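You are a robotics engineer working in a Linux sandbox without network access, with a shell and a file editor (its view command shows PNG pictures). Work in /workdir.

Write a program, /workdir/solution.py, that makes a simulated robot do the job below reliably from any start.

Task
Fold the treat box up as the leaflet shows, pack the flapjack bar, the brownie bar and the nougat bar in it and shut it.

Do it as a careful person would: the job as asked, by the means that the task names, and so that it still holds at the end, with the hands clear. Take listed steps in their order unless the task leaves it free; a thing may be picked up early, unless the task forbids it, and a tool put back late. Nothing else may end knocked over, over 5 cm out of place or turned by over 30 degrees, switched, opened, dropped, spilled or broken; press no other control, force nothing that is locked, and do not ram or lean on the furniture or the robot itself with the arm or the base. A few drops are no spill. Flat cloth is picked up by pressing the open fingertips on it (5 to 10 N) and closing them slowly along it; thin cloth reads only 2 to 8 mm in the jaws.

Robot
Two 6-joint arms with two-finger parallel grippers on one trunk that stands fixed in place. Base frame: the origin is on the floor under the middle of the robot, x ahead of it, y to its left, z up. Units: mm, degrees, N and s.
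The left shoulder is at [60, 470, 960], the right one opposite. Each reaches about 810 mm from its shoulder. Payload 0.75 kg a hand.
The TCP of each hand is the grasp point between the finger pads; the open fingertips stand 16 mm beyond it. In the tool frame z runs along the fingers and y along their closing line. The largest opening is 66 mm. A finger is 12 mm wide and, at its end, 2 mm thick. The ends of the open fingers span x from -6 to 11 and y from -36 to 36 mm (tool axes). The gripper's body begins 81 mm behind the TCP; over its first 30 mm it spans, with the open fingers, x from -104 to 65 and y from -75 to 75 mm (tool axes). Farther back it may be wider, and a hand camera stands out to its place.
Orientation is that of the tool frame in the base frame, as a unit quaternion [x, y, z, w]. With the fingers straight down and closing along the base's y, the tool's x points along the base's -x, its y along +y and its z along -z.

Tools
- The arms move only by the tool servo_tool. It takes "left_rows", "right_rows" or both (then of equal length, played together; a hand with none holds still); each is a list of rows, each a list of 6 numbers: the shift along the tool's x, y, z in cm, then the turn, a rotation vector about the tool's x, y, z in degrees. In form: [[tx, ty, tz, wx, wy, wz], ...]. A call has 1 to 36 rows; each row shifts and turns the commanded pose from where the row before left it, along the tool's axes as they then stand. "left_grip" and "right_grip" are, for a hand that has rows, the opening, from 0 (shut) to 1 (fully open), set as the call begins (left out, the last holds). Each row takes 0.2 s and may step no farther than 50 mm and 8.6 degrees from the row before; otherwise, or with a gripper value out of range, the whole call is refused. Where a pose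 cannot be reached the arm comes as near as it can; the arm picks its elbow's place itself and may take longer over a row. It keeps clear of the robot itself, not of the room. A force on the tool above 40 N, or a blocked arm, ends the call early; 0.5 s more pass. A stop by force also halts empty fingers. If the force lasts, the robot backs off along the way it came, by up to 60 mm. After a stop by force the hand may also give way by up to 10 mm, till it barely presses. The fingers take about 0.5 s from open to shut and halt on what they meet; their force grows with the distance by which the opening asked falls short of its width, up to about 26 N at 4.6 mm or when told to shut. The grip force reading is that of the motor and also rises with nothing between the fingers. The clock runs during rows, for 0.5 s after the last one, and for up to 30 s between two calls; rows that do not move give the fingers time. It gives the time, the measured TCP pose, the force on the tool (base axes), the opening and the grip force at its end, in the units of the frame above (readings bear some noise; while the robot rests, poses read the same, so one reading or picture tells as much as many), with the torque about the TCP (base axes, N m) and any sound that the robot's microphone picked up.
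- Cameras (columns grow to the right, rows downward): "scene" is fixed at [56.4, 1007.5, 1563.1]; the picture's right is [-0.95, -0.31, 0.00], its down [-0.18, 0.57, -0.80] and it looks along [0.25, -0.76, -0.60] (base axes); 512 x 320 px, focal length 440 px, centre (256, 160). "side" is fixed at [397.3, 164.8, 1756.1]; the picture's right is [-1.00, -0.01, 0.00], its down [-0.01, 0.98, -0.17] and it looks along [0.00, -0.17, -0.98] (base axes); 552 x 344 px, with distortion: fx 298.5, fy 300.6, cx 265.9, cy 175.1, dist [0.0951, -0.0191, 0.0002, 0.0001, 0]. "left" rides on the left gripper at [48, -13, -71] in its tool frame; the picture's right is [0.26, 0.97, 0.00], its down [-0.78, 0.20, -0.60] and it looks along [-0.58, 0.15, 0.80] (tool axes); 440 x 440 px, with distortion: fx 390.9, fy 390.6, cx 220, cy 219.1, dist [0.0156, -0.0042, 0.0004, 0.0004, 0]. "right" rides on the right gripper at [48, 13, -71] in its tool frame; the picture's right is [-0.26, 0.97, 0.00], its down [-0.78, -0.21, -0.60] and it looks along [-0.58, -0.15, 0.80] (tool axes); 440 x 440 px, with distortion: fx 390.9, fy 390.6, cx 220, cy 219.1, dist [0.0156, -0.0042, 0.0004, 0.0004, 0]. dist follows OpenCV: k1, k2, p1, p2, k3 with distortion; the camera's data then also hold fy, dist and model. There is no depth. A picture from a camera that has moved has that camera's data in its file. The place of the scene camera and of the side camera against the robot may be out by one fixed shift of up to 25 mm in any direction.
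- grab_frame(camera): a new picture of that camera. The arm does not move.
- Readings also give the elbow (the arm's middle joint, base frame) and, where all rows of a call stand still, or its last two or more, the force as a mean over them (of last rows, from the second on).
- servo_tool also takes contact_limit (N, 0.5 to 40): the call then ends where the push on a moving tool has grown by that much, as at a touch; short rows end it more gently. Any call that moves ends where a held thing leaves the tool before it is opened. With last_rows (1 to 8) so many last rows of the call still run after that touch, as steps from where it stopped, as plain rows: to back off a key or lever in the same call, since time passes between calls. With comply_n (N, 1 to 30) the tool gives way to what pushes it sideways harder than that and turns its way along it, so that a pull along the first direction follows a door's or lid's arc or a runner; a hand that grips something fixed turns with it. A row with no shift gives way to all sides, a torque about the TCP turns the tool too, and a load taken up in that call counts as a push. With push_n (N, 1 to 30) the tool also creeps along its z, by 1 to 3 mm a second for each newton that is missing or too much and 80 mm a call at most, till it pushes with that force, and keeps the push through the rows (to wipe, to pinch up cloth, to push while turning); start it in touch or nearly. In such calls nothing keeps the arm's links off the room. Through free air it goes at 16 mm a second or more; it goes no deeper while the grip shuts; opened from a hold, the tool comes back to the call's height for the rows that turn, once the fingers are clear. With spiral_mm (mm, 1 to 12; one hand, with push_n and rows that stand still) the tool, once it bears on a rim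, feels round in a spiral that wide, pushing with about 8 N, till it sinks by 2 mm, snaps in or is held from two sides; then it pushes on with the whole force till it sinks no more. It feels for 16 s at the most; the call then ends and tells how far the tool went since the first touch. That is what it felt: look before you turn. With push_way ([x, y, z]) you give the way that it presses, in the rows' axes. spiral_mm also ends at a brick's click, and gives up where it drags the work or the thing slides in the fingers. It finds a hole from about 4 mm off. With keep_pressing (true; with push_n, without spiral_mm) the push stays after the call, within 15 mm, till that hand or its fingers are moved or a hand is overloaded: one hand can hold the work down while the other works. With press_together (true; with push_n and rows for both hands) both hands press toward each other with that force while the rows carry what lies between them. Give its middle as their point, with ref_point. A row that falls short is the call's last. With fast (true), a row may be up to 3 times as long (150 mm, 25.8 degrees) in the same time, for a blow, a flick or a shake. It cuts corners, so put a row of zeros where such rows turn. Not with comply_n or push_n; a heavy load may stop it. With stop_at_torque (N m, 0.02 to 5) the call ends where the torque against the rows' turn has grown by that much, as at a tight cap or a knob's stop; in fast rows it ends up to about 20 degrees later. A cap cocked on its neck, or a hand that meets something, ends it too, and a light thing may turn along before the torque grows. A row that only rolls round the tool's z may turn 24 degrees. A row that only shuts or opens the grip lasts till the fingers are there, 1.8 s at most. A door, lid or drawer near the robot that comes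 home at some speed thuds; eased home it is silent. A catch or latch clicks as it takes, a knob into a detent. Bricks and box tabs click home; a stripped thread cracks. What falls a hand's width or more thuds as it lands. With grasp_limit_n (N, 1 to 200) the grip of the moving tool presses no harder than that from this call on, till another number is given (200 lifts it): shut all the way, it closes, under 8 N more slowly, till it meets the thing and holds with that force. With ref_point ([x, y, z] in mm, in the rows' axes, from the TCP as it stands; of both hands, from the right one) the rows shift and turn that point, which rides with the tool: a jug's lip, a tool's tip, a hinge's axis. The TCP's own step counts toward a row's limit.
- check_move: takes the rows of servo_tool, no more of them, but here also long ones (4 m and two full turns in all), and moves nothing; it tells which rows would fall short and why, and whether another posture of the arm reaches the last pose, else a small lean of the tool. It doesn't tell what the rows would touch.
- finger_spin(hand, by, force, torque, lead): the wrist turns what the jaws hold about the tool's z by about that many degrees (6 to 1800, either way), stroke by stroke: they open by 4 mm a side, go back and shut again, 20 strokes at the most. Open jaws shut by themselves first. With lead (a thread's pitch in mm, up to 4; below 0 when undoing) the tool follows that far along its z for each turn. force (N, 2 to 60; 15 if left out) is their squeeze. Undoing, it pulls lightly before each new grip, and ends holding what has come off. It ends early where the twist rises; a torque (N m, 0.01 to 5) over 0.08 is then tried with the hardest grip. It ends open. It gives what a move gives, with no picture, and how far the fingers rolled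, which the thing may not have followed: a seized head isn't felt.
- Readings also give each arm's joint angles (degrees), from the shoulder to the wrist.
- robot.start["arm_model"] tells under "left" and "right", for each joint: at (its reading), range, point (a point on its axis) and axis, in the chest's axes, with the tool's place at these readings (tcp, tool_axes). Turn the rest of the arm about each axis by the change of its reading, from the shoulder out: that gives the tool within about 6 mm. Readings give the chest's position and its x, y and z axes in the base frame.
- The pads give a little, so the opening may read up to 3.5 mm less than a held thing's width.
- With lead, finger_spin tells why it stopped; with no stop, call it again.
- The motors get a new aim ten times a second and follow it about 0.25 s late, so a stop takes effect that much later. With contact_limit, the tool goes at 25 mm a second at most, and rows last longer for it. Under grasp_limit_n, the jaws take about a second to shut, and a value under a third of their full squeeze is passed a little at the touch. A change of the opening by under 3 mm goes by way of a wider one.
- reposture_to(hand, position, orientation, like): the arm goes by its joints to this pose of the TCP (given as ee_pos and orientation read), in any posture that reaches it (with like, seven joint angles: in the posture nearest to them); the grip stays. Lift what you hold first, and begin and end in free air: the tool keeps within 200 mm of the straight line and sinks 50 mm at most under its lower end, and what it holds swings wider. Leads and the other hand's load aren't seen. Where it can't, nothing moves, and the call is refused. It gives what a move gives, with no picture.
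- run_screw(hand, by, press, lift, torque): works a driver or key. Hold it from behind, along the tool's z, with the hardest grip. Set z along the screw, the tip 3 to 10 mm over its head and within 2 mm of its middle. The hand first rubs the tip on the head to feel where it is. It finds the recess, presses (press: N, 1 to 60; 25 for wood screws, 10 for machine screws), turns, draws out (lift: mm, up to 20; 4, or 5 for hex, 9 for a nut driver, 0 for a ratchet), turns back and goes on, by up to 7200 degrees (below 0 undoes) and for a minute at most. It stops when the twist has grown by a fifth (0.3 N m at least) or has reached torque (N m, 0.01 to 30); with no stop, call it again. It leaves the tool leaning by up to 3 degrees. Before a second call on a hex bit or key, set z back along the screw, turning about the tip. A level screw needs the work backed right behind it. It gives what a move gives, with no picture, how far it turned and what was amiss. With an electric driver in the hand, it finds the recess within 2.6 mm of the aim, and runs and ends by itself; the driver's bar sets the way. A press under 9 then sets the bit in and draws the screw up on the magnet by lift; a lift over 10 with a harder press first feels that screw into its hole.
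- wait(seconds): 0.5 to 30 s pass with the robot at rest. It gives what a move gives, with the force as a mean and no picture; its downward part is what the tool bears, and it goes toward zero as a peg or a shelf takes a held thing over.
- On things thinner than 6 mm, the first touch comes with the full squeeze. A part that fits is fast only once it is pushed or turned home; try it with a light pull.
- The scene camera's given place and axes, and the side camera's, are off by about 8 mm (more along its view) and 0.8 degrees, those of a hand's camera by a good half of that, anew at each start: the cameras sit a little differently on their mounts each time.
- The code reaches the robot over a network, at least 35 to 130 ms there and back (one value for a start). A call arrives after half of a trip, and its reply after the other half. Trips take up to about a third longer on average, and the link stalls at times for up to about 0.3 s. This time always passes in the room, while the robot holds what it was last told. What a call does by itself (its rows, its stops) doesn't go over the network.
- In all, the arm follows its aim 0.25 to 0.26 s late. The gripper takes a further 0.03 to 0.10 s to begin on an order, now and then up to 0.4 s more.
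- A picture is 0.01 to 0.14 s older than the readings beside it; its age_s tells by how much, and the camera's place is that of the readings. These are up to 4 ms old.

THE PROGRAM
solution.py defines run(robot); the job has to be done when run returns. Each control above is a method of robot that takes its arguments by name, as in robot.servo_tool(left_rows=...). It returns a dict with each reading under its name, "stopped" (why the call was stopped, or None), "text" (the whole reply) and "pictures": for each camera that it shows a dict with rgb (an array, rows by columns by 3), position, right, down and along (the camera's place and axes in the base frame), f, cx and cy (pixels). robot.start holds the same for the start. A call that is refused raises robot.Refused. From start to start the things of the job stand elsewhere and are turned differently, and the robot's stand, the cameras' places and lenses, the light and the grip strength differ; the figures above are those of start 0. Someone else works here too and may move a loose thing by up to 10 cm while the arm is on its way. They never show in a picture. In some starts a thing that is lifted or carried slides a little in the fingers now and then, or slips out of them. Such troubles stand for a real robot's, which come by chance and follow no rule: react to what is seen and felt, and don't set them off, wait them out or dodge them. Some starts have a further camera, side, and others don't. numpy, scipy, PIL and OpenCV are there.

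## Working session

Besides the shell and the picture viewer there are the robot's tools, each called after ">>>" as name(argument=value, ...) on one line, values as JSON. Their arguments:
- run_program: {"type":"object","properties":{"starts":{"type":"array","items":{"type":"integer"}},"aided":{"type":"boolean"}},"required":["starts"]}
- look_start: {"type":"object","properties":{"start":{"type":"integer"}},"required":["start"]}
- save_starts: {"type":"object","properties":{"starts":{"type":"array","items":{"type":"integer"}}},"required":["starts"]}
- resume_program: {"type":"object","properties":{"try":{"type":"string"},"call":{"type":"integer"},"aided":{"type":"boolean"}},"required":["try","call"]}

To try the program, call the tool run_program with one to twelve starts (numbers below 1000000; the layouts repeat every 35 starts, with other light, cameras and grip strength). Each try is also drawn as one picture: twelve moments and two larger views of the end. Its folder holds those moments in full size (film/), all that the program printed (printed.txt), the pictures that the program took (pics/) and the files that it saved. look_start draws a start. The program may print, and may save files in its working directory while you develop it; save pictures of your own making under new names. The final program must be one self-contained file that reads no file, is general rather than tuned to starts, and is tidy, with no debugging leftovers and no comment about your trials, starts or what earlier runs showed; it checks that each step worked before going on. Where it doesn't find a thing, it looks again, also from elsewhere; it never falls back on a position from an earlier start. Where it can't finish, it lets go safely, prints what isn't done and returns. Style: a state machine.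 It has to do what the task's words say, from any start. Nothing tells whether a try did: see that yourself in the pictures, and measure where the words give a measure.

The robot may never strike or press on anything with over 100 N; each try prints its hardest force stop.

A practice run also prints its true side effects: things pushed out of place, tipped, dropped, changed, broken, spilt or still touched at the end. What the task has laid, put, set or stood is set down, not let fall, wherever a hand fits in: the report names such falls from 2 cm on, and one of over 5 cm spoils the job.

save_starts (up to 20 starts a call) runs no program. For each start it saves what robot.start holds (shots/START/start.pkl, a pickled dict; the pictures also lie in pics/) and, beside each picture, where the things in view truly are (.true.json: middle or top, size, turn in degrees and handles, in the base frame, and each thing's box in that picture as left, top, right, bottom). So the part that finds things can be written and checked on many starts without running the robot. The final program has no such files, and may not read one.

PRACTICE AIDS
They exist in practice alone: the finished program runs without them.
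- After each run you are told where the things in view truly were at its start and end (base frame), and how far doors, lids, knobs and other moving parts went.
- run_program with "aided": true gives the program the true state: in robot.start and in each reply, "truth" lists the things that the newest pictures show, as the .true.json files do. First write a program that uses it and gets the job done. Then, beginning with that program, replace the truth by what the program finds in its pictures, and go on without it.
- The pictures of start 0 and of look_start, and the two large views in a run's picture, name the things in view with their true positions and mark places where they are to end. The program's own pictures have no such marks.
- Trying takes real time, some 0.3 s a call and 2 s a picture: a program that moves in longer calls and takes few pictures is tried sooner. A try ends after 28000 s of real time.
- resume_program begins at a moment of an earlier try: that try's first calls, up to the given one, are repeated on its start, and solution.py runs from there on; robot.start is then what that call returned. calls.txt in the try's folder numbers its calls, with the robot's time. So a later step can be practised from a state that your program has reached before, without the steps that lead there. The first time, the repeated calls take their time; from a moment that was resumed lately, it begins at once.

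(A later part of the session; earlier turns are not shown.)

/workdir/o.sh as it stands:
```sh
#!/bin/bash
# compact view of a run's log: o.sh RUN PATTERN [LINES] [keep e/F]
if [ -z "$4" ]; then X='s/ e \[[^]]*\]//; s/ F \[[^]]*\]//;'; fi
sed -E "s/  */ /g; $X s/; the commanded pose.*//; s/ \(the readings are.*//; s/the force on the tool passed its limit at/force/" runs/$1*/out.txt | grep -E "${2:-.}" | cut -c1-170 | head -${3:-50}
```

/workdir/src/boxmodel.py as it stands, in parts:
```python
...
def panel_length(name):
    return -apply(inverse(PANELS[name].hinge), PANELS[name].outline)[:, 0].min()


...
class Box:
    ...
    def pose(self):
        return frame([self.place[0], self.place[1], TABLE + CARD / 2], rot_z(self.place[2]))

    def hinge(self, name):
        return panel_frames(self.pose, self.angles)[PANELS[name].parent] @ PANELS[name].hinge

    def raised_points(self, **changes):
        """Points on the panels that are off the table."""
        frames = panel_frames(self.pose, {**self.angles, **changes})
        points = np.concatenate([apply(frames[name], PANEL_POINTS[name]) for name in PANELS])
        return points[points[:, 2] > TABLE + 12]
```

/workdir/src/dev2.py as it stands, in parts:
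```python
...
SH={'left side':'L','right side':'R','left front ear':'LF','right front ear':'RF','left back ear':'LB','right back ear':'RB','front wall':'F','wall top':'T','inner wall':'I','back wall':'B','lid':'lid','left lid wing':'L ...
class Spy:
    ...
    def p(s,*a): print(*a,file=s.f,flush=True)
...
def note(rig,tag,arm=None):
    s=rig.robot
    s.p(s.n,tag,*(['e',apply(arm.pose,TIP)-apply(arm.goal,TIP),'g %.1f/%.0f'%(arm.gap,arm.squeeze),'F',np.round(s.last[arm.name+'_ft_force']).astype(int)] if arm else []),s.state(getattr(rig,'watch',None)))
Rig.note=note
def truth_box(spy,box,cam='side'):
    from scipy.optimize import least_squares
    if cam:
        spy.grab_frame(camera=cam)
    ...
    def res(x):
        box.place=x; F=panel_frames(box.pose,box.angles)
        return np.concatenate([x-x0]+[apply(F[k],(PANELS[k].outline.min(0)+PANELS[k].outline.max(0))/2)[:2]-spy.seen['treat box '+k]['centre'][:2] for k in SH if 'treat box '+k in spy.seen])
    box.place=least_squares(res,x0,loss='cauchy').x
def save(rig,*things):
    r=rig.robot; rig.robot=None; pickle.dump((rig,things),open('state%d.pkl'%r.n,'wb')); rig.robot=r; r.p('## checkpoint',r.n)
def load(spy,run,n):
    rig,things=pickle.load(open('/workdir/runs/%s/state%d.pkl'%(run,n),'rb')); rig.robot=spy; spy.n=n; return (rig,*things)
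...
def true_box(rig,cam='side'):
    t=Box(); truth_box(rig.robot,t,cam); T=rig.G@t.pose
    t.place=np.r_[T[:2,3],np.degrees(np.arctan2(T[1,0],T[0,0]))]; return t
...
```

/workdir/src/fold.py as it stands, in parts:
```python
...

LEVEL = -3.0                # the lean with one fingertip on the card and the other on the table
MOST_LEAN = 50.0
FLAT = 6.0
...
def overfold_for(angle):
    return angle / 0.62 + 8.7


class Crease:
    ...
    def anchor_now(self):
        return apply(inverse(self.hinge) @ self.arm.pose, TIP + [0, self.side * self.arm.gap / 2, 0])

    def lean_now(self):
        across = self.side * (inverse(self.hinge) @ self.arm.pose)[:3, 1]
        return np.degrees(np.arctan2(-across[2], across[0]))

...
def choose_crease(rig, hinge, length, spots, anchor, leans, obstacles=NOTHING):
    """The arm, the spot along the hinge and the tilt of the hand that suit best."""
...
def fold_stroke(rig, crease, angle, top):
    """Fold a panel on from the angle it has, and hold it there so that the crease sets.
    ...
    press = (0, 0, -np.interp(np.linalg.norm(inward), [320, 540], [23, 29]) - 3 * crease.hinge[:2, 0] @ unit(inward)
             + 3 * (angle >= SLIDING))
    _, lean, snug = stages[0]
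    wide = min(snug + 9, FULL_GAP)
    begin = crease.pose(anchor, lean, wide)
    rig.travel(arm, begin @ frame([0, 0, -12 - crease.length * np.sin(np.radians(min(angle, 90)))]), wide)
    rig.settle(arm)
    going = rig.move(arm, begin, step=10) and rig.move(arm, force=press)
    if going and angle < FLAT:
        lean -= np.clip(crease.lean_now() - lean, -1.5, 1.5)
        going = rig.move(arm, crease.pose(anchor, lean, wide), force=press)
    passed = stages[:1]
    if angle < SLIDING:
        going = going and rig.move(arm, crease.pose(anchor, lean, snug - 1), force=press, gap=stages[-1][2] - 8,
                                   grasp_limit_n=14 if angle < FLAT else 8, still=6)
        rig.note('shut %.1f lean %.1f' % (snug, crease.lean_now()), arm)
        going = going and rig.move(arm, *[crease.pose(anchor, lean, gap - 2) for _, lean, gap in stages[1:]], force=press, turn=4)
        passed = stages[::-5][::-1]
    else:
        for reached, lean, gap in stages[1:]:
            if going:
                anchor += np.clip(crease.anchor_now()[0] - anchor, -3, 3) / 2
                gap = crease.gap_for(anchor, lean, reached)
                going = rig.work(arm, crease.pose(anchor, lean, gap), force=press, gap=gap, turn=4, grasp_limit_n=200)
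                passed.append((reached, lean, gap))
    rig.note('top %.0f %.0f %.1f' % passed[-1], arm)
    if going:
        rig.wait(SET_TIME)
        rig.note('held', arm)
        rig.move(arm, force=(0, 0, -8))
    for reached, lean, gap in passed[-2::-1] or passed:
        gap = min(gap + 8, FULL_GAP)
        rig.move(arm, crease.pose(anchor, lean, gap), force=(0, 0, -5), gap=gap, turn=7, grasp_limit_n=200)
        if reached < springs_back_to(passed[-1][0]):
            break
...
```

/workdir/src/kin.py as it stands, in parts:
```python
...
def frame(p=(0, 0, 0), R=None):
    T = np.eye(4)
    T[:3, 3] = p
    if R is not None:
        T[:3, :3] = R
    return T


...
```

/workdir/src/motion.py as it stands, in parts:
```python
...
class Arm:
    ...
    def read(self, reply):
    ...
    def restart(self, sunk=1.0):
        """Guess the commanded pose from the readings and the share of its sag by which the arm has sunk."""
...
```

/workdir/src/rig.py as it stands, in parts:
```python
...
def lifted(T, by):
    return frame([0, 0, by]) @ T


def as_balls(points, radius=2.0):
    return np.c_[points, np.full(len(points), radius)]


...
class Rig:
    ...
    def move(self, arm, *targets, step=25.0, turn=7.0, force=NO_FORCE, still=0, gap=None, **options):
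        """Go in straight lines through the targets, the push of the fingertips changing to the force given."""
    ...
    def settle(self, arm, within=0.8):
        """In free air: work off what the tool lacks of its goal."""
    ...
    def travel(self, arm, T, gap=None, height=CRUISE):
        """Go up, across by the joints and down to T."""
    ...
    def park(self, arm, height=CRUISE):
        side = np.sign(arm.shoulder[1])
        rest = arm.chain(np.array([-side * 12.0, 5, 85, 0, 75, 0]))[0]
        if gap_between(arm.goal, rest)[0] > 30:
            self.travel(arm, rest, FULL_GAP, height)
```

>>> run_program(starts=[14,5], aided=true)

```text
start 14: the program crashed; ended at 1734 s after 837 calls; force stops 2, the hardest at 40 N; side effects: none; picture: runs/054_start14/film.png
truly, at the start (base frame, mm): treat box middle [433.0, 75.0, 741.0], turned 14.0 degrees; flapjack bar middle [312.0, -231.0, 750.0], turned -88.0 degrees; treat box inside top [433.0, 77.0, 743.0], turned 14.0 degrees; brownie bar middle [421.0, -257.0, 750.0], turned 89.0 degrees; nougat bar middle [629.0, -224.0, 749.0], turned -50.0 degrees; treat box left side middle [316.0, 46.0, 741.0], turned to 0.0 degrees (shut 90.0, open 0.0); treat box left back ear middle [289.0, 153.0, 741.0], turned to 0.0 degrees (shut 90.0, open 0.0); treat box back wall middle [406.0, 183.0, 741.0], turned to -0.0 degrees (shut 90.0, open 0.0); treat box left front ear middle [344.0, -63.0, 741.0], turned to -0.0 degrees (shut 90.0, open 0.0); treat box front wall middle [461.0, -32.0, 741.0], turned to -0.0 degrees (shut 90.0, open 0.0); treat box wall top middle [467.0, -59.0, 741.0], turned to -0.0 degrees (shut 90.0, open 0.0); treat box left lid wing middle [272.0, 261.0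, 741.0], turned to 0.0 degrees (shut 90.0, open 0.0); treat box right side middle [550.0, 105.0, 741.0], turned to 0.0 degrees (shut 90.0, open 0.0); treat box inner wall middle [474.0, -85.0, 741.0], turned to 0.0 degrees (shut 90.0, open 0.0); treat box lid middle [380.0, 285.0, 741.0], turned to 0.0 degrees (shut 90.0, open 0.0); treat box right back ear middle [523.0, 212.0, 741.0], turned to 0.0 degrees (shut 90.0, open 0.0)
truly, at the end (base frame, mm): treat box middle [419.0, 63.0, 741.0], turned -1.0 degrees; flapjack bar middle [312.0, -231.0, 750.0], turned -88.0 degrees; treat box inside top [419.0, 64.0, 743.0], turned -1.0 degrees; brownie bar middle [421.0, -257.0, 750.0], turned 89.0 degrees; nougat bar middle [629.0, -224.0, 749.0], turned -50.0 degrees; treat box wall top middle [418.0, -21.0, 790.0], turned to 87.8 degrees (shut 90.0, open 0.0); treat box inner wall middle [418.0, -17.0, 766.0], turned to 91.3 degrees (shut 90.0, open 0.0); treat box front wall middle [418.0, -24.0, 766.0], turned to 89.4 degrees (shut 90.0, open 0.0); treat box left side middle [322.0, 64.0, 766.0], turned to 89.1 degrees (shut 90.0, open 0.0); treat box right side middle [516.0, 62.0, 766.0], turned to 89.1 degrees (shut 90.0, open 0.0); treat box left back ear middle [350.0, 148.0, 766.0], turned to 86.8 degrees (shut 90.0, open 0.0); treat box right back ear middle [490.0, 146.0, 766.0], turned to 88.1 degrees (shut 90.0, open 0.0); treat box back wall middle [420.0, 170.0, 753.0], turned to 29.2 degrees (shut 90.0, open 0.0); treat box lid flap middle [421.0, 337.0, 863.0], turned to 54.5 degrees (shut 90.0, open 0.0); treat box lid middle [421.0, 263.0, 804.0], turned to -0.5 degrees (shut 90.0, open 0.0); treat box left lid wing middle [323.0, 258.0, 821.0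], turned to 73.0 degrees (shut 90.0, open 0.0)
truly, parts that move: treat box left side turns from 90 (shut) to 0 (open) degrees: 0 at the start, 0 to 146.2 on the way, 89.1 at the end; treat box left back ear turns from 90 (shut) to 0 (open) degrees: 0 at the start, -26.3 to 148.8 on the way, 86.8 at the end; treat box back wall turns from 90 (shut) to 0 (open) degrees: -0 at the start, -0.3 to 70.7 on the way, 29.2 at the end; treat box left front ear turns from 90 (shut) to 0 (open) degrees: -0 at the start, -26.4 to 145.1 on the way, 89.6 at the end; treat box front wall turns from 90 (shut) to 0 (open) degrees: -0 at the start, -0.1 to 90.7 on the way, 89.4 at the end; treat box wall top turns from 90 (shut) to 0 (open) degrees: -0 at the start, -0 to 97.9 on the way, 87.8 at the end; treat box left lid wing turns from 90 (shut) to 0 (open) degrees: 0 at the start, 0 to 126 on the way, 73 at the end; treat box right side turns from 90 (shut) to 0 (open) degrees: 0 at the start, 0 to 144.9 on the way, 89.1 at the end
Traceback (most recent call last):
  File "solution.py", line 53, in run
    rig.park(rig.left); lift_lid(rig,box); let_go(rig,rig.right); look(rig.right,60,BL,height=TABLE+240,distance=430)
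                                                                  ~~~~^^^^^^^^^^^^^^^^^^^^^^^^^^^^^^^^^^^^^^^^^^^^^^^
  File "solution.py", line 11, in look
    ps=[eyes.look_at(arm,apply(box.pose,[0,y,0]),distance,height)]+eyes.from_afar(); t=true_box(rig,None)
        ~~~~~~~~~~~~^^^^^^^^^^^^^^^^^^^^^^^^^^^^^^^^^^^^^^^^^^^^^
  File "/workdir/src/eyes.py", line 59, in look_at
    self.rig.travel(arm, T, FULL_GAP, height)
    ~~~~~~~~~~~~~~~^^^^^^^^^^^^^^^^^^^^^^^^^^
  File "/workdir/src/rig.py", line 143, in travel
    raise Trouble('the %s arm has no way to %s' % (arm.name, np.round(T[:3, 3])))
motion.Trouble: the right arm has no way to [ 434.   18. 1067.]

start 5: the program ran to its end; ended at 1606 s after 776 calls; force stops 0; side effects: none; picture: runs/054_start5/film.png
truly, at the start (base frame, mm): treat box middle [397.0, 81.0, 741.0], turned 25.0 degrees; flapjack bar middle [319.0, -250.0, 750.0], turned -113.0 degrees; treat box inside top [397.0, 82.0, 743.0], turned 25.0 degrees; brownie bar middle [427.0, -321.0, 750.0], turned 6.0 degrees; nougat bar middle [548.0, -175.0, 749.0], turned -38.0 degrees; treat box left side middle [289.0, 29.0, 741.0], turned to 0.0 degrees (shut 90.0, open 0.0); treat box left front ear middle [337.0, -73.0, 741.0], turned to -0.0 degrees (shut 90.0, open 0.0); treat box left back ear middle [241.0, 128.0, 741.0], turned to 0.0 degrees (shut 90.0, open 0.0); treat box front wall middle [445.0, -19.0, 741.0], turned to -0.0 degrees (shut 90.0, open 0.0); treat box wall top middle [457.0, -44.0, 741.0], turned to -0.0 degrees (shut 90.0, open 0.0); treat box back wall middle [350.0, 181.0, 741.0], turned to -0.0 degrees (shut 90.0, open 0.0); treat box inner wall middle [468.0, -68.0, 741.0], turned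 to -0.0 degrees (shut 90.0, open 0.0); treat box left lid wing middle [203.0, 231.0, 741.0], turned to 0.0 degrees (shut 90.0, open 0.0); treat box right side middle [506.0, 133.0, 741.0], turned to 0.0 degrees (shut 90.0, open 0.0); treat box right front ear middle [555.0, 31.0, 741.0], turned to -0.0 degrees (shut 90.0, open 0.0); treat box lid middle [304.0, 276.0, 741.0], turned to -0.0 degrees (shut 90.0, open 0.0)
truly, at the end (base frame, mm): treat box middle [410.0, 57.0, 741.0], turned 0.0 degrees; flapjack bar middle [319.0, -250.0, 750.0], turned -113.0 degrees; treat box inside top [410.0, 58.0, 743.0], turned 0.0 degrees; brownie bar middle [427.0, -321.0, 750.0], turned 6.0 degrees; nougat bar middle [548.0, -175.0, 749.0], turned -38.0 degrees; treat box lid flap middle [410.0, 332.0, 859.0], turned to 55.2 degrees (shut 90.0, open 0.0); treat box right lid wing middle [500.0, 252.0, 820.0], turned to 95.5 degrees (shut 90.0, open 0.0); treat box lid middle [410.0, 258.0, 802.0], turned to -0.5 degrees (shut 90.0, open 0.0); treat box right front ear middle [480.0, -28.0, 769.0], turned to 87.7 degrees (shut 90.0, open 0.0); thumb screw middle [465.0, 465.0, 763.0], turned 90.0 degrees; thumb screw middle [525.0, 465.0, 763.0], turned 90.0 degrees; treat box right side middle [509.0, 57.0, 766.0], turned to 83.2 degrees (shut 90.0, open 0.0); treat box left front ear middle [340.0, -30.0, 768.0], turned to 83.5 degrees (shut 90.0, open 0.0); treat box left lid wing middle [319.0, 252.0, 820.0], turned to 94.7 degrees (shut 90.0, open 0.0); treat box left side middle [311.0, 57.0, 766.0], turned to 84.3 degrees (shut 90.0, open 0.0); treat box right back ear middle [482.0, 140.0, 768.0], turned to 89.4 degrees (shut 90.0, open 0.0)
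truly, parts that move: treat box left side turns from 90 (shut) to 0 (open) degrees: 0 at the start, 0 to 144.2 on the way, 84.3 at the end; treat box left front ear turns from 90 (shut) to 0 (open) degrees: -0 at the start, -23.8 to 144.8 on the way, 83.5 at the end; treat box left back ear turns from 90 (shut) to 0 (open) degrees: 0 at the start, -23.9 to 149.5 on the way, 86.4 at the end; treat box front wall turns from 90 (shut) to 0 (open) degrees: -0 at the start, -0.1 to 3.1 on the way, 0.1 at the end; treat box wall top turns from 90 (shut) to 0 (open) degrees: -0 at the start, -0.1 to 2.2 on the way, 0.4 at the end; treat box back wall turns from 90 (shut) to 0 (open) degrees: -0 at the start, -0.8 to 69.2 on the way, 28.2 at the end; treat box inner wall turns from 90 (shut) to 0 (open) degrees: -0 at the start, -0.2 to 1.8 on the way, 0.1 at the end; treat box left lid wing turns from 90 (shut) to 0 (open) degrees: 0 at the start, 0 to 158.9 on the way, 94.7 at the end
```

```bash
cd /workdir; for r in 054_start14 054_start5; do ./o.sh $r "LOOK|misses|!!|==|True|False|UNEX|dragged|front rel" 90; tail -3 runs/$r/printed.txt; done
```

```text
64 UNEXPECTED [-0.3 -0.9 -0.3 0.1 0.1 -0. ] [ 39.4 43.5 47.6 27.3 67.9 123.1] g 65.9/0 [433, 75] 14 
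74 misses [2.7 3.2 4.3 5.6 7.6 3.5 3.5 2.7 2.1 3.8 4.7 5. 4.4 1.9 2.1 2.5 5.9 4.7 5.5 3.9 0.8 0.8 0.7 0.8 0.7 0.8 0.8 0.9 0.9 0.9] [433, 75] 14 
True [424.8 78.1 14.2] 6.886583693
88 dragged [419, 60] 3 
97 LOOK [-0.3 -0.1 0. ] {} [463. 471.] 0.2s
== right side left -60 -1 (0, 0)
116 LOOK [ 0.6 -0.3 -0. ] {'R': (19, 15)} [460. 472.] 0.3s
== right side left -60 -1 (0, 0)
134 LOOK [ 0. -0.2 -0.1] {'R': (43, 45)} [484. 506.] 0.3s
== right side left -60 -1 (0, 0)
156 LOOK [-0.3 -0.1 0. ] {'R': (78, 79)} [434. 447.] 0.4s
166 dragged [412, 63] 1 
175 LOOK [ 0.4 -0.1 -0. ] {} [503. 520.] 0.2s
== right side left -60 -1 (0, 0)
 !! 187 ['stopped in row 3 (left hand): the held thing left the tool
197 LOOK [ 0. -0.3 -0.1] {'R': (85, 87), 'RF': (-9, -1), 'RB': (-9, -1)} [476. 514.] 0.3s
== left side left 60 1 (0, 0)
216 LOOK [-0.3 0.4 -0.1] {'L': (20, 15)} [489. 505.] 0.3s
== left side left 60 1 (0, 0)
234 LOOK [ 0.1 -0.3 -0.1] {'L': (49, 50)} [486. 505.] 0.4s
== left side left 60 1 (0, -10)
255 LOOK [-0.1 0.3 0. ] {'L': (81, 82)} [499. 519.] 0.4s
266 dragged [415, 61] 0 
275 LOOK [-0.3 -0.3 -0. ] {} [504. 523.] 0.2s
== left side left 60 1 (0, -10)
 !! 282 ['stopped in row 1 (left hand): force 40 N
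289 LOOK [-0.3 -0. 0. ] {'L': (76, 77)} [473. 491.] 0.4s
300 dragged [416, 62] 0 
309 LOOK [-0.4 0.2 0. ] {} [477. 496.] 0.2s
== left side left 60 1 (0, -10)
331 LOOK [ 0.2 -0. 0. ] {'L': (86, 87), 'LF': (-9, 0), 'LB': (-9, 0)} [501. 551.] 0.3s
349 LOOK [-0.3 0.2 0. ] {'L': (78, 86), 'LB': (87, 96)} [468. 534.] 0.3s
366 LOOK [-0.1 -0. -0. ] {'RB': (89, 88)} [489. 517.] 0.3s
384 LOOK [-0. -1. -0.2] {'LF': (85, 88)} [377. 397.] 0.4s
402 LOOK [ 0.1 -0.6 -0.1] {'RF': (89, 93)} [384. 414.] 0.3s
420 LOOK [-0.1 -0.1 -0.1] {'R': (86, 87)} [474. 501.] 0.4s
436 LOOK [-0.3 0.1 -0.1] {'L': (87, 88)} [497. 530.] 0.4s
443 LOOK [-0.2 -0. -0.1] {} [389. 420.] 0.2s
 !! 476 ['heard: click, click']
481 front released g 30.2/0 [414, 62] 0 L=89 R=89 LF=90 RF=90 F=90 T=80 I=99
487 LOOK [ 0.2 0.1 -0.2] {'L': (89, 84), 'LF': (90, 85), 'RF': (90, 86), 'F': (90, 87), 'T': (80, 92), 'I': (99, 79)} [326. 399.] 0.6s
497 LOOK [ 0.1 0.1 -0.2] {'LF': (90, 93), 'RF': (90, 93), 'F': (89, 86), 'T': (88, 80), 'I': (91, 99)} [342. 397.] 0.2s
== right lid wing left 0 -1 (-10, -10)
518 LOOK [ 0.3 -0. -0.1] {'L': (89, 85), 'F': (89, 86), 'RW': (0, 1)} [371. 407.] 0.4s
== right lid wing left 0 -1 (-10, -10)
537 LOOK [-0.1 -0.3 -0. ] {'L': (89, 85), 'F': (89, 86), 'RW': (0, 1)} [371. 403.] 0.3s
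== right lid wing left 0 -1 (-10, -10)
556 LOOK [ 0.3 -0.8 -0.1] {'L': (89, 85), 'F': (89, 86), 'RW': (5, 7)} [331. 368.] 0.3s
566 dragged [414, 61] 1 RW=5
574 LOOK [ 0.3 -0.7 -0.1] {'L': (89, 85), 'F': (89, 86)} [379. 412.] 0.2s
== right lid wing left 0 -1 (-10, -10)
593 LOOK [ 0. -0.5 -0.1] {'L': (89, 85), 'F': (89, 86), 'RW': (20, 23)} [375. 411.] 0.3s
== right lid wing left 0 -1 (-10, -10)
611 LOOK [-0.3 -0.2 -0.1] {'L': (89, 85), 'F': (89, 86), 'RW': (66, 67)} [400. 436.] 0.3s
== left lid wing left 0 1 (0, 0)
630 LOOK [ 0.3 -0.1 -0.1] {'L': (89, 85), 'F': (89, 86), 'LW': (27, 22)} [385. 424.] 0.3s
== left lid wing left 0 1 (0, 0)
649 LOOK [ 0.1 -0.7 -0.2] {'L': (89, 85), 'F': (89, 86), 'LW': (61, 61)} [397. 436.] 0.3s
== left lid wing left 0 1 (0, 0)
670 LOOK [ 0.6 0.3 -0. ] {'L': (89, 85), 'F': (89, 85), 'LW': (74, 74)} [408. 448.] 0.3s
680 dragged [418, 61] 0 LW=74
688 LOOK [ 0.1 -0.6 -0.1] {'L': (89, 86), 'F': (89, 86)} [402. 439.] 0.1s
== left lid wing left 0 1 (0, 0)
 !! 701 ['stopped in row 1 (left hand): force 40 N
710 LOOK [ 0.7 -0.6 0.1] {'L': (89, 85), 'F': (89, 86), 'LW': (74, 74)} [421. 464.] 0.3s
720 dragged [421, 59] -2 LW=74
728 LOOK [ 0.3 -0.5 -0.1] {'L': (89, 84), 'F': (89, 85)} [418. 458.] 0.1s
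== left lid wing left 0 1 (0, 0)
751 LOOK [ 0.5 -0.7 0. ] {'L': (89, 85), 'F': (89, 86), 'LW': (73, 74)} [422. 467.] 0.3s
761 dragged [416, 60] -2 flap=1
768 LOOK [ 0.7 -1.1 0.1] {'L': (89, 85), 'F': (89, 86)} [368. 411.] 0.1s
== lid flap left 0 -1 (0, 0)
786 LOOK [ 1. -1.1 0.1] {'L': (89, 86), 'F': (89, 86), 'flap': (26, 24)} [367. 414.] 0.2s
== lid flap left 0 -1 (0, 0)
806 LOOK [ 0.7 -1.7 0.2] {'L': (89, 85), 'R': (89, 92), 'F': (89, 86), 'flap': (54, 53)} [397. 448.] 0.3s
815 dragged [418, 62] 0 flap=54
822 LOOK [ 0.4 -1.6 0.1] {'L': (89, 86), 'F': (89, 86)} [387. 426.] 0.1s
  File "/workdir/src/rig.py", line 143, in travel
    raise Trouble('the %s arm has no way to %s' % (arm.name, np.round(T[:3, 3])))
motion.Trouble: the right arm has no way to [ 434.   18. 1067.]
63 UNEXPECTED [ 0.4 1.7 -1.2 0.2 0.8 -0. ] [ 83.5 47.3 36.6 -22.6 73.2 134.9] g 66.0/0 [397, 81] 25 
73 misses [1.9 1.5 3. 2.9 3.7 1.3 3.3 2.5 2.1 3.7 1.5 1.4 1.4 1.9 1.3 1.7 1.4 1.8 1.1 2.1 0.4 0.3 0.3 0.4 0.3 0.2 0.2 0.2 0.2 0.1] [397, 81] 25 
True [400.1 81. 25.3] 7.150823782
87 dragged [404, 61] 3 
95 LOOK [ 0.5 0.3 -0. ] {} [439. 448.] 0.2s
== right side left -60 -1 (0, 0)
114 LOOK [ 0.7 -0.2 0. ] {'R': (19, 18)} [421. 433.] 0.4s
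== right side left -60 -1 (0, 0)
132 LOOK [0.1 0.1 0.1] {'R': (45, 46)} [347. 364.] 0.3s
142 dragged [399, 64] 1 
150 LOOK [ 0.2 0.2 -0. ] {} [451. 465.] 0.2s
== right side left -60 -1 (0, 0)
174 LOOK [ 0.5 0.4 -0.1] {'R': (83, 84)} [403. 421.] 0.3s
== left side left 60 1 (0, 0)
193 LOOK [ 0. 0.6 -0. ] {'L': (0, -1)} [426. 440.] 0.3s
== left side left 60 1 (0, 0)
212 LOOK [-0. 0.7 0. ] {'L': (20, 14)} [426. 440.] 0.4s
== left side left 60 -1 (0, 0)
229 LOOK [0. 0.2 0.1] {'L': (49, 49)} [395. 412.] 0.3s
== left side left 60 -1 (-10, -10)
255 LOOK [ 0.3 -0.2 0.1] {'L': (85, 85), 'LF': (-8, 0), 'LB': (-8, 1)} [376. 406.] 0.4s
273 LOOK [0.3 0.2 0.1] {'L': (76, 88), 'LB': (87, 117)} [381. 449.] 0.3s
289 LOOK [ 0. -0.2 -0.1] {'RB': (90, 90)} [429. 453.] 0.3s
306 LOOK [ 0.2 0. -0. ] {'LF': (84, 87)} [347. 377.] 0.4s
324 LOOK [-0.5 -0.7 0. ] {'RF': (89, 93)} [354. 389.] 0.4s
344 LOOK [ 0.5 -0.2 -0. ] {'R': (84, 85)} [391. 418.] 0.4s
360 LOOK [ 0.4 -0.1 0.1] {'L': (85, 86)} [395. 420.] 0.4s
367 LOOK [-0. 0. -0.] {} [344. 380.] 0.2s
423 front released g 29.9/0 [408, 61] -1 L=85 R=84 LF=84 RF=88 F=0 T=0 I=0
429 LOOK [-0.3 0.5 0.1] {'F': (0, 89), 'T': (0, 91), 'I': (0, 90)} [265. 375.] 0.6s
== right lid wing left 30 -1 (0, 0)
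451 LOOK [-0.4 -0.5 -0. ] {'R': (84, 87), 'RW': (14, 18)} [380. 400.] 0.3s
== right lid wing left 30 -1 (0, 0)
466 LOOK [-0.2 0.1 -0.1] {'RW': (52, 53)} [424. 448.] 0.4s
== right lid wing left 30 -1 (0, 0)
490 LOOK [-0.6 -0.5 -0.1] {'RW': (74, 76)} [372. 394.] 0.4s
500 dragged [402, 64] 1 RW=74
507 LOOK [ 0.2 -1. -0. ] {'R': (84, 87)} [410. 435.] 0.2s
== right lid wing left 30 -1 (0, 0)
 !! 517 ['stopped in row 1 (left hand): the held thing left the tool
530 LOOK [-0.2 -0.5 -0.1] {'RW': (86, 87)} [342. 364.] 0.3s
540 dragged [402, 64] 1 RW=86
547 LOOK [-0.3 -0.7 -0.1] {'R': (84, 87)} [365. 390.] 0.2s
== right lid wing left 30 -1 (0, 0)
570 LOOK [-0.5 0.1 -0.1] {'RW': (96, 97)} [372. 393.] 0.3s
== left lid wing left 0 1 (0, 0)
586 LOOK [-0.2 0.3 -0.1] {'LW': (28, 21)} [377. 404.] 0.3s
== left lid wing left 0 1 (0, 0)
605 LOOK [-0.5 -0.2 -0. ] {'LW': (61, 62)} [366. 390.] 0.3s
== left lid wing left 0 1 (0, 0)
628 LOOK [-0.4 -1.4 0.2] {'R': (84, 86), 'LW': (70, 72)} [372. 403.] 0.3s
637 dragged [408, 63] -1 LW=70
644 LOOK [ 0. -0.8 0.1] {'R': (83, 87)} [361. 390.] 0.2s
== left lid wing left 0 1 (0, 0)
664 LOOK [-0.3 -0.4 -0.1] {'R': (83, 87), 'LW': (87, 87)} [389. 422.] 0.3s
673 dragged [404, 64] 0 LW=87
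680 LOOK [-0.3 -1.2 0.1] {'R': (83, 86)} [384. 413.] 0.2s
== left lid wing left 0 1 (0, 0)
702 LOOK [-0.1 -0.9 -0.1] {'R': (83, 87), 'LW': (95, 94)} [378. 405.] 0.3s
== lid flap left 0 -1 (0, 0)
720 LOOK [ 0.2 -1.6 -0. ] {'L': (84, 81), 'R': (83, 87), 'flap': (26, 25)} [387. 417.] 0.3s
729 dragged [408, 63] 0 flap=26
736 LOOK [-0.5 -1.6 -0. ] {'R': (83, 86)} [365. 395.] 0.1s
== lid flap left 0 -1 (0, 0)
756 LOOK [-0.1 -1.8 0.1] {'L': (84, 82), 'R': (83, 86), 'flap': (62, 61)} [372. 405.] 0.3s
776 LOOK [-0.1 -0. 0.1] {'B': (28, 27), 'lid': (0, 2), 'flap': (55, 58)} [475. 524.] 0.6s
```

```bash
cd /workdir; for r in 054_start14 054_start5; do ./o.sh $r "shut 61|shut 60|shut 62" 200 1 | grep -E "lean -[1-9]" | cut -c1-90; done; ./o.sh 054_start14 "^(50[0-9]|51[0-9]|27[7-9]|28[0-5]|69.|70[0-5]|73.|74.) " 40 1 | grep -v LOOK| cut -c1-110; ./o.sh 054_start5 "stage" 6 1 | sed 's/L=.*F=/F=/';  ./o.sh 054_start14 "stage" 6 1 | sed 's/L=.*F=/F=/'
```

```text
105 shut 61.5 lean -2.7 e [ 4.1 1.3 -0.9] g 54.4/12 F [ 7 -4 18] [420, 61] 3 R=0
205 shut 61.5 lean -3.0 e [-4. 1.5 -1.8] g 56.9/12 F [-5 3 25] [405, 63] 1 L=0
507 shut 61.5 lean -2.5 e [ 3.6 -0.8 -0.4] g 51.1/10 F [ 9 -2 14] [413, 62] 1 RW=0
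526 shut 61.5 lean -2.6 e [ 4.4 0.7 -0.4] g 49.3/9 F [10 -3 13] [407, 61] 3 RW=0
545 shut 61.5 lean -2.3 e [ 3.4 -0.1 -0.3] g 52.6/11 F [ 9 -3 14] [402, 61] 4 RW=0
582 shut 61.2 lean -2.2 e [ 4.1 -0.3 -0.6] g 54.0/12 F [12 -4 14] [414, 62] 1 RW=5
619 shut 61.5 lean -2.7 e [-4.8 2.9 -0.9] g 58.0/12 F [-11 6 33] [405, 61] 4 LW=1
775 shut 61.5 lean -2.7 e [ 0.5 5.3 -0.7] g 58.3/12 F [-5 5 26] [417, 64] -2 flap=1
103 shut 61.5 lean -2.5 e [ 3.5 0.8 -0.1] g 57.4/12 F [12 -6 18] [405, 62] 3 R=0
182 shut 61.5 lean -2.8 e [-3.3 2.4 -1. ] g 63.8/12 F [-8 6 23] [395, 63] 1 L=0
201 shut 61.5 lean -2.8 e [-5. 0.9 -0.4] g 58.3/12 F [-8 8 26] [393, 62] 0 L=0
439 shut 61.5 lean -2.4 e [ 1.3 1.7 -0.4] g 59.4/12 F [10 -4 16] [408, 61] -1 RW=0
575 shut 61.5 lean -2.7 e [-3. -0.1 -0.4] g 56.5/12 F [-7 2 23] [396, 63] 2 LW=1
709 shut 61.5 lean -2.8 e [ 0.1 6.3 -0.4] g 55.9/12 F [-5 4 21] [416, 66] 0 flap=1
282 top 99 39 51.6 e [0. 0. 0.] g 56.9/0 F [-3 1 4] [415, 61] 0 L=76
284 released e [ 7.4 3.2 -2.5] g 65.9/0 F [-1 0 -5] [428, 61] 0 L=76
507 shut 61.5 lean -2.5 e [ 3.6 -0.8 -0.4] g 51.1/10 F [ 9 -2 14] [413, 62] 1 RW=0
508 top 56 34 53.9 e [-0.6 1. -3.8] g 43.9/0 F [ 8 -3 11] [410, 62] 2 RW=0
509 held e [-1.2 1.1 -3.9] g 43.6/0 F [ 8 -2 11] [409, 62] 2 RW=0
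513 released e [ 1.7 -1.3 -1.6] g 65.9/0 F [ 0 0 -4] [408, 60] 2 RW=0
698 top 164 37 9.2 e [-7. 0. -1.7] g 7.9/0 F [-8 2 16] [423, 56] -4 LW=119
699 held e [-6.5 -0.2 -1.7] g 7.9/0 F [-8 3 16] [423, 56] -4 LW=119
705 released e [-2.1 0.4 -3.6] g 58.0/0 F [ 0 0 -4] [429, 55] -5 LW=74
739 top 164 37 8.8 e [-7.2 0.8 -1.9] g 7.6/0 F [-11 3 17] [427, 55] -5 LW=117
740 held e [-6.6 0.6 -1.7] g 7.6/0 F [-10 3 16] [428, 54] -5 LW=117
746 released e [-3.4 0.2 0.9] g 56.9/0 F [-2 -1 -4] [436, 53] -5 LW=73
374 stage 0 e [-3.3 -2.7 -0.4] g 0.0/24 F [-3 -5 12] [408, 60] -1 F=0 T=0 I=-0
375 stage 0 e [-3.9 1.5 -0.1] g 0.0/24 F [ -7 -18 8] [408, 60] -1 F=0 T=-0 I=-0
376 stage 0 e [-3.7 0. -5.5] g 0.0/24 F [ -1 -11 -6] [408, 61] -1 F=3 T=2 I=2
377 stage 0 e [-11.9 21.3 4.7] g 0.0/24 F [ 7 6 -4] [408, 61] -1 F=0 T=-0 I=0
378 stage 0 e [-9.6 16.4 1.2] g 0.0/24 F [ 5 5 -4] [408, 61] -1 F=0 T=-0 I=0
379 stage 0 e [-5.7 8.8 0.6] g 0.0/24 F [ 0 1 -4] [408, 61] -1 F=0 T=-0 I=0
450 stage 0 e [-2.6 -2.9 0.9] g 0.0/26 F [-8 -8 17] [414, 60] 1 F=0 T=0 I=-0
451 stage 0 e [0.3 1.5 0.5] g 0.0/26 F [ -8 -18 13] [415, 61] 1 F=0 T=0 I=-0
452 stage 0 e [ 0.2 0.8 -4.2] g 0.0/25 F [ 0 -12 -6] [415, 62] 1 F=4 T=2 I=2
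453 stage 0 e [ 0.3 1.2 -1.8] g 0.0/26 F [ 8 -4 -2] [415, 62] 1 F=5 T=11 I=10
454 stage 0 e [ 0.3 -1.1 -3. ] g 0.0/26 F [ 6 -4 -1] [415, 63] 1 F=9 T=15 I=14
455 stage 0 e [ 0.2 -1.2 -2. ] g 0.0/26 F [-2 -6 -2] [415, 63] 1 F=10 T=32 I=14
```

```bash
cd /workdir; cat >> src/dev2.py <<'E'
def revive(spy,run,n,now=None):
    rig,*things=load(spy,run,n)
    if now:
        spy.n=now
        for a in rig.arms: a.read(spy.start); a.restart()
    return (rig,*things)
E
cat > solution.py <<'E'
import sys; sys.path.insert(0,'/workdir/src')
from bars import *
from dev2 import *
def run(robot):
    spy=Spy(robot); rig,box=revive(spy,'054_start14',497)
    rig.park(rig.right); rig.park(rig.left); spy.grab_frame(camera='side')
    for name in ('right lid wing','left lid wing'):
      for sq in (9,14):
        for level in (-3.4,-2.6,-1.8,-1.0,-0.2):
            box=true_box(rig,None)
            c=choose_crease(rig,box.hinge(name),panel_length(name),(0,),15,(0,25,50),as_balls(box.raised_points())); arm=c.arm
            anchor=21.4; snug=61.5; wide=66; press=(0,0,-24)
            begin=c.pose(anchor,level,wide)
            rig.travel(arm,begin@frame([0,0,-12]),wide,TABLE+40); rig.settle(arm)
            rig.move(arm,begin,step=10); rig.move(arm,force=press)
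            l0=c.lean_now()
            rig.move(arm,c.pose(anchor,level,snug-1),force=press,gap=46,grasp_limit_n=sq,still=4)
            g=arm.gap; l1=c.lean_now()
            rig.move(arm,c.pose(anchor,4,snug-2),force=press,turn=3)
            a=spy.T['treat box '+name]['now']
            spy.p(SH[name],sq,level,'lean %.1f %.1f gap %.1f %.1f'%(l0,l1,g,arm.gap),'a0 %.1f -> %.1f'%(box.angles[name],a),'treat box '+name in spy.seen,c.anchor_now())
            rig.move(arm,c.pose(anchor,level,wide),gap=66,grasp_limit_n=200); rig.move(arm,lifted(arm.goal,30))
E
```

```text
(no output)
```

>>> resume_program(try="054_start14", call=497, aided=true)

```text
start 14: the program crashed; ended at 1216 s after 96 calls; force stops 1, the hardest at 40 N; side effects: none; picture: runs/055_start14/film.png
truly, at the start (base frame, mm): treat box middle [433.0, 75.0, 741.0], turned 14.0 degrees; flapjack bar middle [312.0, -231.0, 750.0], turned -88.0 degrees; treat box inside top [433.0, 77.0, 743.0], turned 14.0 degrees; brownie bar middle [421.0, -257.0, 750.0], turned 89.0 degrees; nougat bar middle [629.0, -224.0, 749.0], turned -50.0 degrees; treat box left side middle [316.0, 46.0, 741.0], turned to 0.0 degrees (shut 90.0, open 0.0); treat box left back ear middle [289.0, 153.0, 741.0], turned to 0.0 degrees (shut 90.0, open 0.0); treat box back wall middle [406.0, 183.0, 741.0], turned to -0.0 degrees (shut 90.0, open 0.0); treat box left front ear middle [344.0, -63.0, 741.0], turned to -0.0 degrees (shut 90.0, open 0.0); treat box front wall middle [461.0, -32.0, 741.0], turned to -0.0 degrees (shut 90.0, open 0.0); treat box wall top middle [467.0, -59.0, 741.0], turned to -0.0 degrees (shut 90.0, open 0.0); treat box left lid wing middle [272.0, 261.0,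 741.0], turned to 0.0 degrees (shut 90.0, open 0.0); treat box right side middle [550.0, 105.0, 741.0], turned to 0.0 degrees (shut 90.0, open 0.0); treat box inner wall middle [474.0, -85.0, 741.0], turned to 0.0 degrees (shut 90.0, open 0.0); treat box lid middle [380.0, 285.0, 741.0], turned to 0.0 degrees (shut 90.0, open 0.0); treat box right back ear middle [523.0, 212.0, 741.0], turned to 0.0 degrees (shut 90.0, open 0.0)
truly, at the end (base frame, mm): treat box middle [368.0, 54.0, 742.0], turned 13.0 degrees; flapjack bar middle [312.0, -231.0, 750.0], turned -88.0 degrees; treat box inside top [368.0, 56.0, 743.0], turned 13.0 degrees; brownie bar middle [421.0, -257.0, 750.0], turned 89.0 degrees; nougat bar middle [629.0, -224.0, 749.0], turned -50.0 degrees; treat box right lid wing middle [428.0, 292.0, 742.0], turned to 0.6 degrees (shut 90.0, open 0.0); treat box lid middle [321.0, 265.0, 741.0], turned to 0.0 degrees (shut 90.0, open 0.0); treat box right back ear middle [418.0, 151.0, 766.0], turned to 88.3 degrees (shut 90.0, open 0.0); treat box lid flap middle [299.0, 364.0, 742.0], turned to 0.4 degrees (shut 90.0, open 0.0); treat box back wall middle [344.0, 162.0, 742.0], turned to -0.1 degrees (shut 90.0, open 0.0); thumb screw middle [465.0, 465.0, 763.0], turned 90.0 degrees; thumb screw middle [525.0, 465.0, 763.0], turned 90.0 degrees; treat box right side middle [463.0, 75.0, 766.0], turned to 89.1 degrees (shut 90.0, open 0.0); treat box left back ear middle [282.0, 122.0, 766.0], turned to 86.4 degrees (shut 90.0, open 0.0); treat box left lid wing middle [213.0, 244.0, 742.0], turned to 0.5 degrees (shut 90.0, open 0.0); parts pad middle [465.0, 540.0, 750.0], turned -90.0 degrees
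truly, parts that move: treat box left side turns from 90 (shut) to 0 (open) degrees: 0 at the start, 0 to 146.2 on the way, 89.2 at the end; treat box left back ear turns from 90 (shut) to 0 (open) degrees: 0 at the start, -26.3 to 148.8 on the way, 86.4 at the end; treat box back wall turns from 90 (shut) to 0 (open) degrees: -0 at the start, -0.1 to 0.3 on the way, -0.1 at the end; treat box left front ear turns from 90 (shut) to 0 (open) degrees: -0 at the start, -26.4 to 145.1 on the way, 89.6 at the end; treat box front wall turns from 90 (shut) to 0 (open) degrees: -0 at the start, -0.1 to 90.7 on the way, 89.4 at the end; treat box wall top turns from 90 (shut) to 0 (open) degrees: -0 at the start, -0 to 97.9 on the way, 88.1 at the end; treat box left lid wing turns from 90 (shut) to 0 (open) degrees: 0 at the start, 0 to 0.5 on the way, 0.5 at the end; treat box right side turns from 90 (shut) to 0 (open) degrees: 0 at the start, 0 to 144.9 on the way, 89.1 at the end
Traceback (most recent call last):
  File "solution.py", line 11, in run
    c=choose_crease(rig,box.hinge(name),panel_length(name),(0,),15,(0,25,50),as_balls(box.raised_points())); arm=c.arm
  File "/workdir/src/fold.py", line 76, in choose_crease
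    raise Trouble('no hand can get astride the crease')
motion.Trouble: no hand can get astride the crease
```

```bash
cd /workdir; ./o.sh 055 . 60
```

```text
RW 9 -3.4 lean -3.0 -2.7 gap 54.4 51.8 a0 0.2 -> 8.4 True [16.7 0.7 1.3]
RW 9 -2.6 lean -2.4 -2.0 gap 60.5 59.8 a0 0.1 -> 9.3 True [21.8 -0.6 1.4]
RW 9 -1.8 lean -1.7 -1.8 gap 61.6 61.2 a0 0.1 -> 9.1 True [22. 0.7 1.1]
RW 9 -1.0 lean -0.9 -0.7 gap 60.8 48.2 a0 0.1 -> 1.3 True [20.5 1.3 1.4]
RW 9 -0.2 lean -0.3 0.0 gap 63.0 48.2 a0 1.2 -> 1.3 True [22.5 0.2 1. ]
RW 14 -3.4 lean -3.1 -2.8 gap 47.9 47.2 a0 1.3 -> 8.5 True [16. -2.4 1.6]
RW 14 -2.6 lean -2.3 -2.1 gap 56.2 49.0 a0 0.2 -> 8.9 True [16.4 -1.9 2. ]
RW 14 -1.8 lean -1.8 -1.5 gap 56.2 45.4 a0 1.1 -> 0.6 True [15.4 -1. 1.7]
RW 14 -1.0 lean -1.0 -0.7 gap 50.8 46.4 a0 0.6 -> 7.0 True [13.7 -0.4 1.6]
RW 14 -0.2 lean -0.3 -0.3 gap 47.2 45.4 a0 0.2 -> 0.6 True [14.7 -1.6 1.6]
```

```bash
cd /workdir; ls runs | tail -3; python3 - <<'E'
s=open('solution.py').read()
s=s.replace("('right lid wing','left lid wing')","('left lid wing','lid flap','right lid wing')").replace("for sq in (9,14)","for sq in (6.5,9)").replace("(-3.4,-2.6,-1.8,-1.0,-0.2)","(-2.9,-2.4,-1.9,-1.4)")
open('solution.py','w').write(s)
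E
```

```text
054_start14
054_start5
055_start14
```

>>> resume_program(try="054_start14", call=497, aided=true)

```text
start 14: the program ran to its end; ended at 1375 s after 235 calls; force stops 1, the hardest at 40 N; side effects: none; picture: runs/056_start14/film.png
truly, at the start (base frame, mm): treat box middle [433.0, 75.0, 741.0], turned 14.0 degrees; flapjack bar middle [312.0, -231.0, 750.0], turned -88.0 degrees; treat box inside top [433.0, 77.0, 743.0], turned 14.0 degrees; brownie bar middle [421.0, -257.0, 750.0], turned 89.0 degrees; nougat bar middle [629.0, -224.0, 749.0], turned -50.0 degrees; treat box left side middle [316.0, 46.0, 741.0], turned to 0.0 degrees (shut 90.0, open 0.0); treat box left back ear middle [289.0, 153.0, 741.0], turned to 0.0 degrees (shut 90.0, open 0.0); treat box back wall middle [406.0, 183.0, 741.0], turned to -0.0 degrees (shut 90.0, open 0.0); treat box left front ear middle [344.0, -63.0, 741.0], turned to -0.0 degrees (shut 90.0, open 0.0); treat box front wall middle [461.0, -32.0, 741.0], turned to -0.0 degrees (shut 90.0, open 0.0); treat box wall top middle [467.0, -59.0, 741.0], turned to -0.0 degrees (shut 90.0, open 0.0); treat box left lid wing middle [272.0, 261.0, 741.0], turned to 0.0 degrees (shut 90.0, open 0.0); treat box right side middle [550.0, 105.0, 741.0], turned to 0.0 degrees (shut 90.0, open 0.0); treat box inner wall middle [474.0, -85.0, 741.0], turned to 0.0 degrees (shut 90.0, open 0.0); treat box lid middle [380.0, 285.0, 741.0], turned to 0.0 degrees (shut 90.0, open 0.0); treat box right back ear middle [523.0, 212.0, 741.0], turned to 0.0 degrees (shut 90.0, open 0.0)
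truly, at the end (base frame, mm): treat box middle [411.0, 57.0, 742.0], turned 3.0 degrees; flapjack bar middle [312.0, -231.0, 750.0], turned -88.0 degrees; treat box inside top [411.0, 58.0, 743.0], turned 3.0 degrees; brownie bar middle [421.0, -257.0, 750.0], turned 89.0 degrees; nougat bar middle [629.0, -224.0, 749.0], turned -50.0 degrees; treat box right lid wing middle [509.0, 282.0, 742.0], turned to 0.1 degrees (shut 90.0, open 0.0); treat box lid middle [399.0, 273.0, 741.0], turned to 0.0 degrees (shut 90.0, open 0.0); treat box right back ear middle [476.0, 145.0, 766.0], turned to 88.1 degrees (shut 90.0, open 0.0); treat box lid flap middle [393.0, 374.0, 742.0], turned to 1.1 degrees (shut 90.0, open 0.0); treat box back wall middle [405.0, 167.0, 741.0], turned to -0.0 degrees (shut 90.0, open 0.0); thumb screw middle [525.0, 465.0, 763.0], turned 90.0 degrees; thumb screw middle [465.0, 465.0, 763.0], turned 90.0 degrees; treat box left lid wing middle [288.0, 270.0, 742.0], turned to 1.3 degrees (shut 90.0, open 0.0); treat box left back ear middle [336.0, 138.0, 766.0], turned to 86.2 degrees (shut 90.0, open 0.0); treat box right side middle [508.0, 62.0, 766.0], turned to 89.1 degrees (shut 90.0, open 0.0); parts pad middle [465.0, 540.0, 750.0], turned -90.0 degrees
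truly, parts that move: treat box left side turns from 90 (shut) to 0 (open) degrees: 0 at the start, 0 to 89.2 on the way, 89.1 at the end; treat box left back ear turns from 90 (shut) to 0 (open) degrees: 0 at the start, 0 to 86.5 on the way, 86.2 at the end; treat box back wall turns from 90 (shut) to 0 (open) degrees: -0 at the start, -0.2 to -0 on the way, -0 at the end; treat box left front ear turns from 90 (shut) to 0 (open) degrees: -0 at the start, -0 to -0 on the way, -0 at the end; treat box front wall turns from 90 (shut) to 0 (open) degrees: -0 at the start, -0 to 89.4 on the way, 89.4 at the end; treat box wall top turns from 90 (shut) to 0 (open) degrees: -0 at the start, -0 to 88.1 on the way, 88.1 at the end; treat box left lid wing turns from 90 (shut) to 0 (open) degrees: 0 at the start, 0 to 10.5 on the way, 1.3 at the end; treat box right side turns from 90 (shut) to 0 (open) degrees: 0 at the start, 0 to 89.1 on the way, 89.1 at the end
```

```bash
cd /workdir; ./o.sh 056 . 60
```

```text
LW 6.5 -2.9 lean -2.8 -2.6 gap 61.2 59.0 a0 0.2 -> 0.6 True [20.9 -1.1 0.5]
LW 6.5 -2.4 lean -2.6 -2.4 gap 61.9 61.6 a0 0.6 -> 10.4 True [22.1 -1.4 0.7]
LW 6.5 -1.9 lean -1.8 -1.6 gap 58.0 46.1 a0 0.3 -> 1.5 True [18.9 1. 0.8]
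LW 6.5 -1.4 lean -1.4 -1.2 gap 58.7 58.3 a0 1.5 -> 9.0 True [18.8 0.6 0.4]
LW 9 -2.9 lean -2.7 -2.6 gap 58.3 58.0 a0 0.7 -> 10.5 True [18.6 0. 0.5]
LW 9 -2.4 lean -2.5 -2.2 gap 57.2 56.9 a0 0.2 -> 9.6 True [20.6 0.4 0.7]
LW 9 -1.9 lean -2.0 -1.8 gap 58.0 57.6 a0 0.4 -> 9.2 True [19.1 0.2 0.4]
LW 9 -1.4 lean -1.6 -1.5 gap 59.8 48.2 a0 0.3 -> 1.4 True [18.8 0.2 0.9]
 !! 574 ['stopped in row 2 (left hand): force 40 N
flap 6.5 -2.9 lean -2.9 -2.6 gap 61.2 47.9 a0 0.4 -> 0.6 True [15.9 2.1 0.9]
flap 6.5 -2.4 lean -2.4 -2.3 gap 60.5 60.1 a0 0.6 -> 9.9 True [21.3 -0.1 0.6]
flap 6.5 -1.9 lean -2.0 -1.9 gap 59.8 59.4 a0 0.3 -> 9.0 True [20.3 -1.9 0.6]
flap 6.5 -1.4 lean -1.5 -1.3 gap 58.7 47.5 a0 0.4 -> 1.3 True [18.4 -0.3 0.7]
flap 9 -2.9 lean -2.8 -2.6 gap 59.0 58.3 a0 1.3 -> 11.2 True [17.5 3.9 0.6]
flap 9 -2.4 lean -2.5 -2.4 gap 59.0 58.3 a0 0.1 -> 9.7 True [19.1 -1. 0.7]
flap 9 -1.9 lean -2.1 -2.2 gap 59.8 59.4 a0 0.2 -> 9.3 True [20.8 0.1 0.4]
flap 9 -1.4 lean -1.6 -1.4 gap 60.1 56.9 a0 0.4 -> 1.1 True [21.1 -1.8 0.5]
RW 6.5 -2.9 lean -2.2 -2.1 gap 59.0 58.3 a0 0.8 -> 9.8 True [22.1 -0.4 1.4]
RW 6.5 -2.4 lean -2.2 -1.9 gap 61.2 60.8 a0 0.1 -> 9.6 True [21.5 1. 1.2]
RW 6.5 -1.9 lean -1.6 -1.5 gap 61.6 61.2 a0 0.1 -> 9.4 True [23.1 0.4 1.5]
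RW 6.5 -1.4 lean -1.1 -0.9 gap 58.3 58.3 a0 0.1 -> 8.2 True [19.5 0.1 1.6]
RW 9 -2.9 lean -2.5 -2.2 gap 58.0 57.6 a0 0.1 -> 9.1 True [18.3 -0. 1.3]
RW 9 -2.4 lean -2.2 -2.1 gap 59.0 58.7 a0 0.1 -> 8.9 True [21.6 -0.6 1.9]
RW 9 -1.9 lean -1.7 -1.6 gap 61.2 60.8 a0 0.1 -> 9.5 True [21.5 0.9 1.3]
RW 9 -1.4 lean -1.3 -1.2 gap 60.5 60.1 a0 0.1 -> 8.7 True [20.8 0. 1.2]
```

```bash
cd /workdir; python3 - <<'E'
s=open('src/fold.py').read()
s=s.replace("LEVEL = -3.0 ","LEVEL = -2.5 ").replace("grasp_limit_n=14 if angle < FLAT else 8, still=6","grasp_limit_n=9, still=4")
a=s.index("    if going and angle < FLAT:"); b=s.index("    passed = stages[:1]")
s=s[:a]+s[b:]
s=s.replace("""                passed.append((reached, lean, gap))
""","""                passed.append((reached, lean, gap))
                rig.note(('stage', crease, reached, lean, gap), arm)
""").replace("""    passed = stages[:1]
""","""    passed = stages[:1]
    rig.note(('stage', crease, angle, lean, wide), arm)
""")
open('src/fold.py','w').write(s)
s=open('src/dev2.py').read()
s=s.replace("""    s=rig.robot
""","""    s=rig.robot
    if isinstance(tag,tuple):
        if not getattr(rig,'detail',0): return
        t=true_box(rig,None); c=copy.copy(tag[1]); c.hinge=t.hinge(rig.watch[0])
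        return s.p(s.n,'stage %.0f lean %.0f gap %.0f'%tag[2:],'-> %.0f'%t.angles[rig.watch[0]],'g %.0f/%.0f'%(arm.gap,arm.squeeze),'anchor',np.round(tag[1].anchor_now()[0]),c.anchor_now()[::2],np.round(s.last[arm.name+'_ft_force']).astype(int))
""",1)
s=s.replace("return np.concatenate([x-x0]+","return np.concatenate([(x-x0)*(1 if 'treat box' in spy.seen else .01)]+")
open('src/dev2.py','w').write(s)
E
cat > solution.py <<'E'
import sys; sys.path.insert(0,'/workdir/src')
from bars import *
from dev2 import *
def stroke(rig,name,want=93):
    rig.watch=[name]; box=true_box(rig); a=box.angles[name]
    c=choose_crease(rig,box.hinge(name),panel_length(name),(0,),15 if a<40 else 30,(0,25,50),as_balls(box.raised_points()))
    fold_stroke(rig,c,a,overfold_for(want)+5)
def run(robot):
    spy=Spy(robot); rig,box=revive(spy,'054_start14',497)
    rig.park(rig.right); rig.park(rig.left)
    N=('right lid wing','left lid wing','lid flap')
    for name in N:
        for k in range(2): stroke(rig,name)
    rig.park(rig.left); save(rig,box); rig.detail=1
    for name in N:
        for k in range(2): stroke(rig,name)
E
```

```text
(no output)
```

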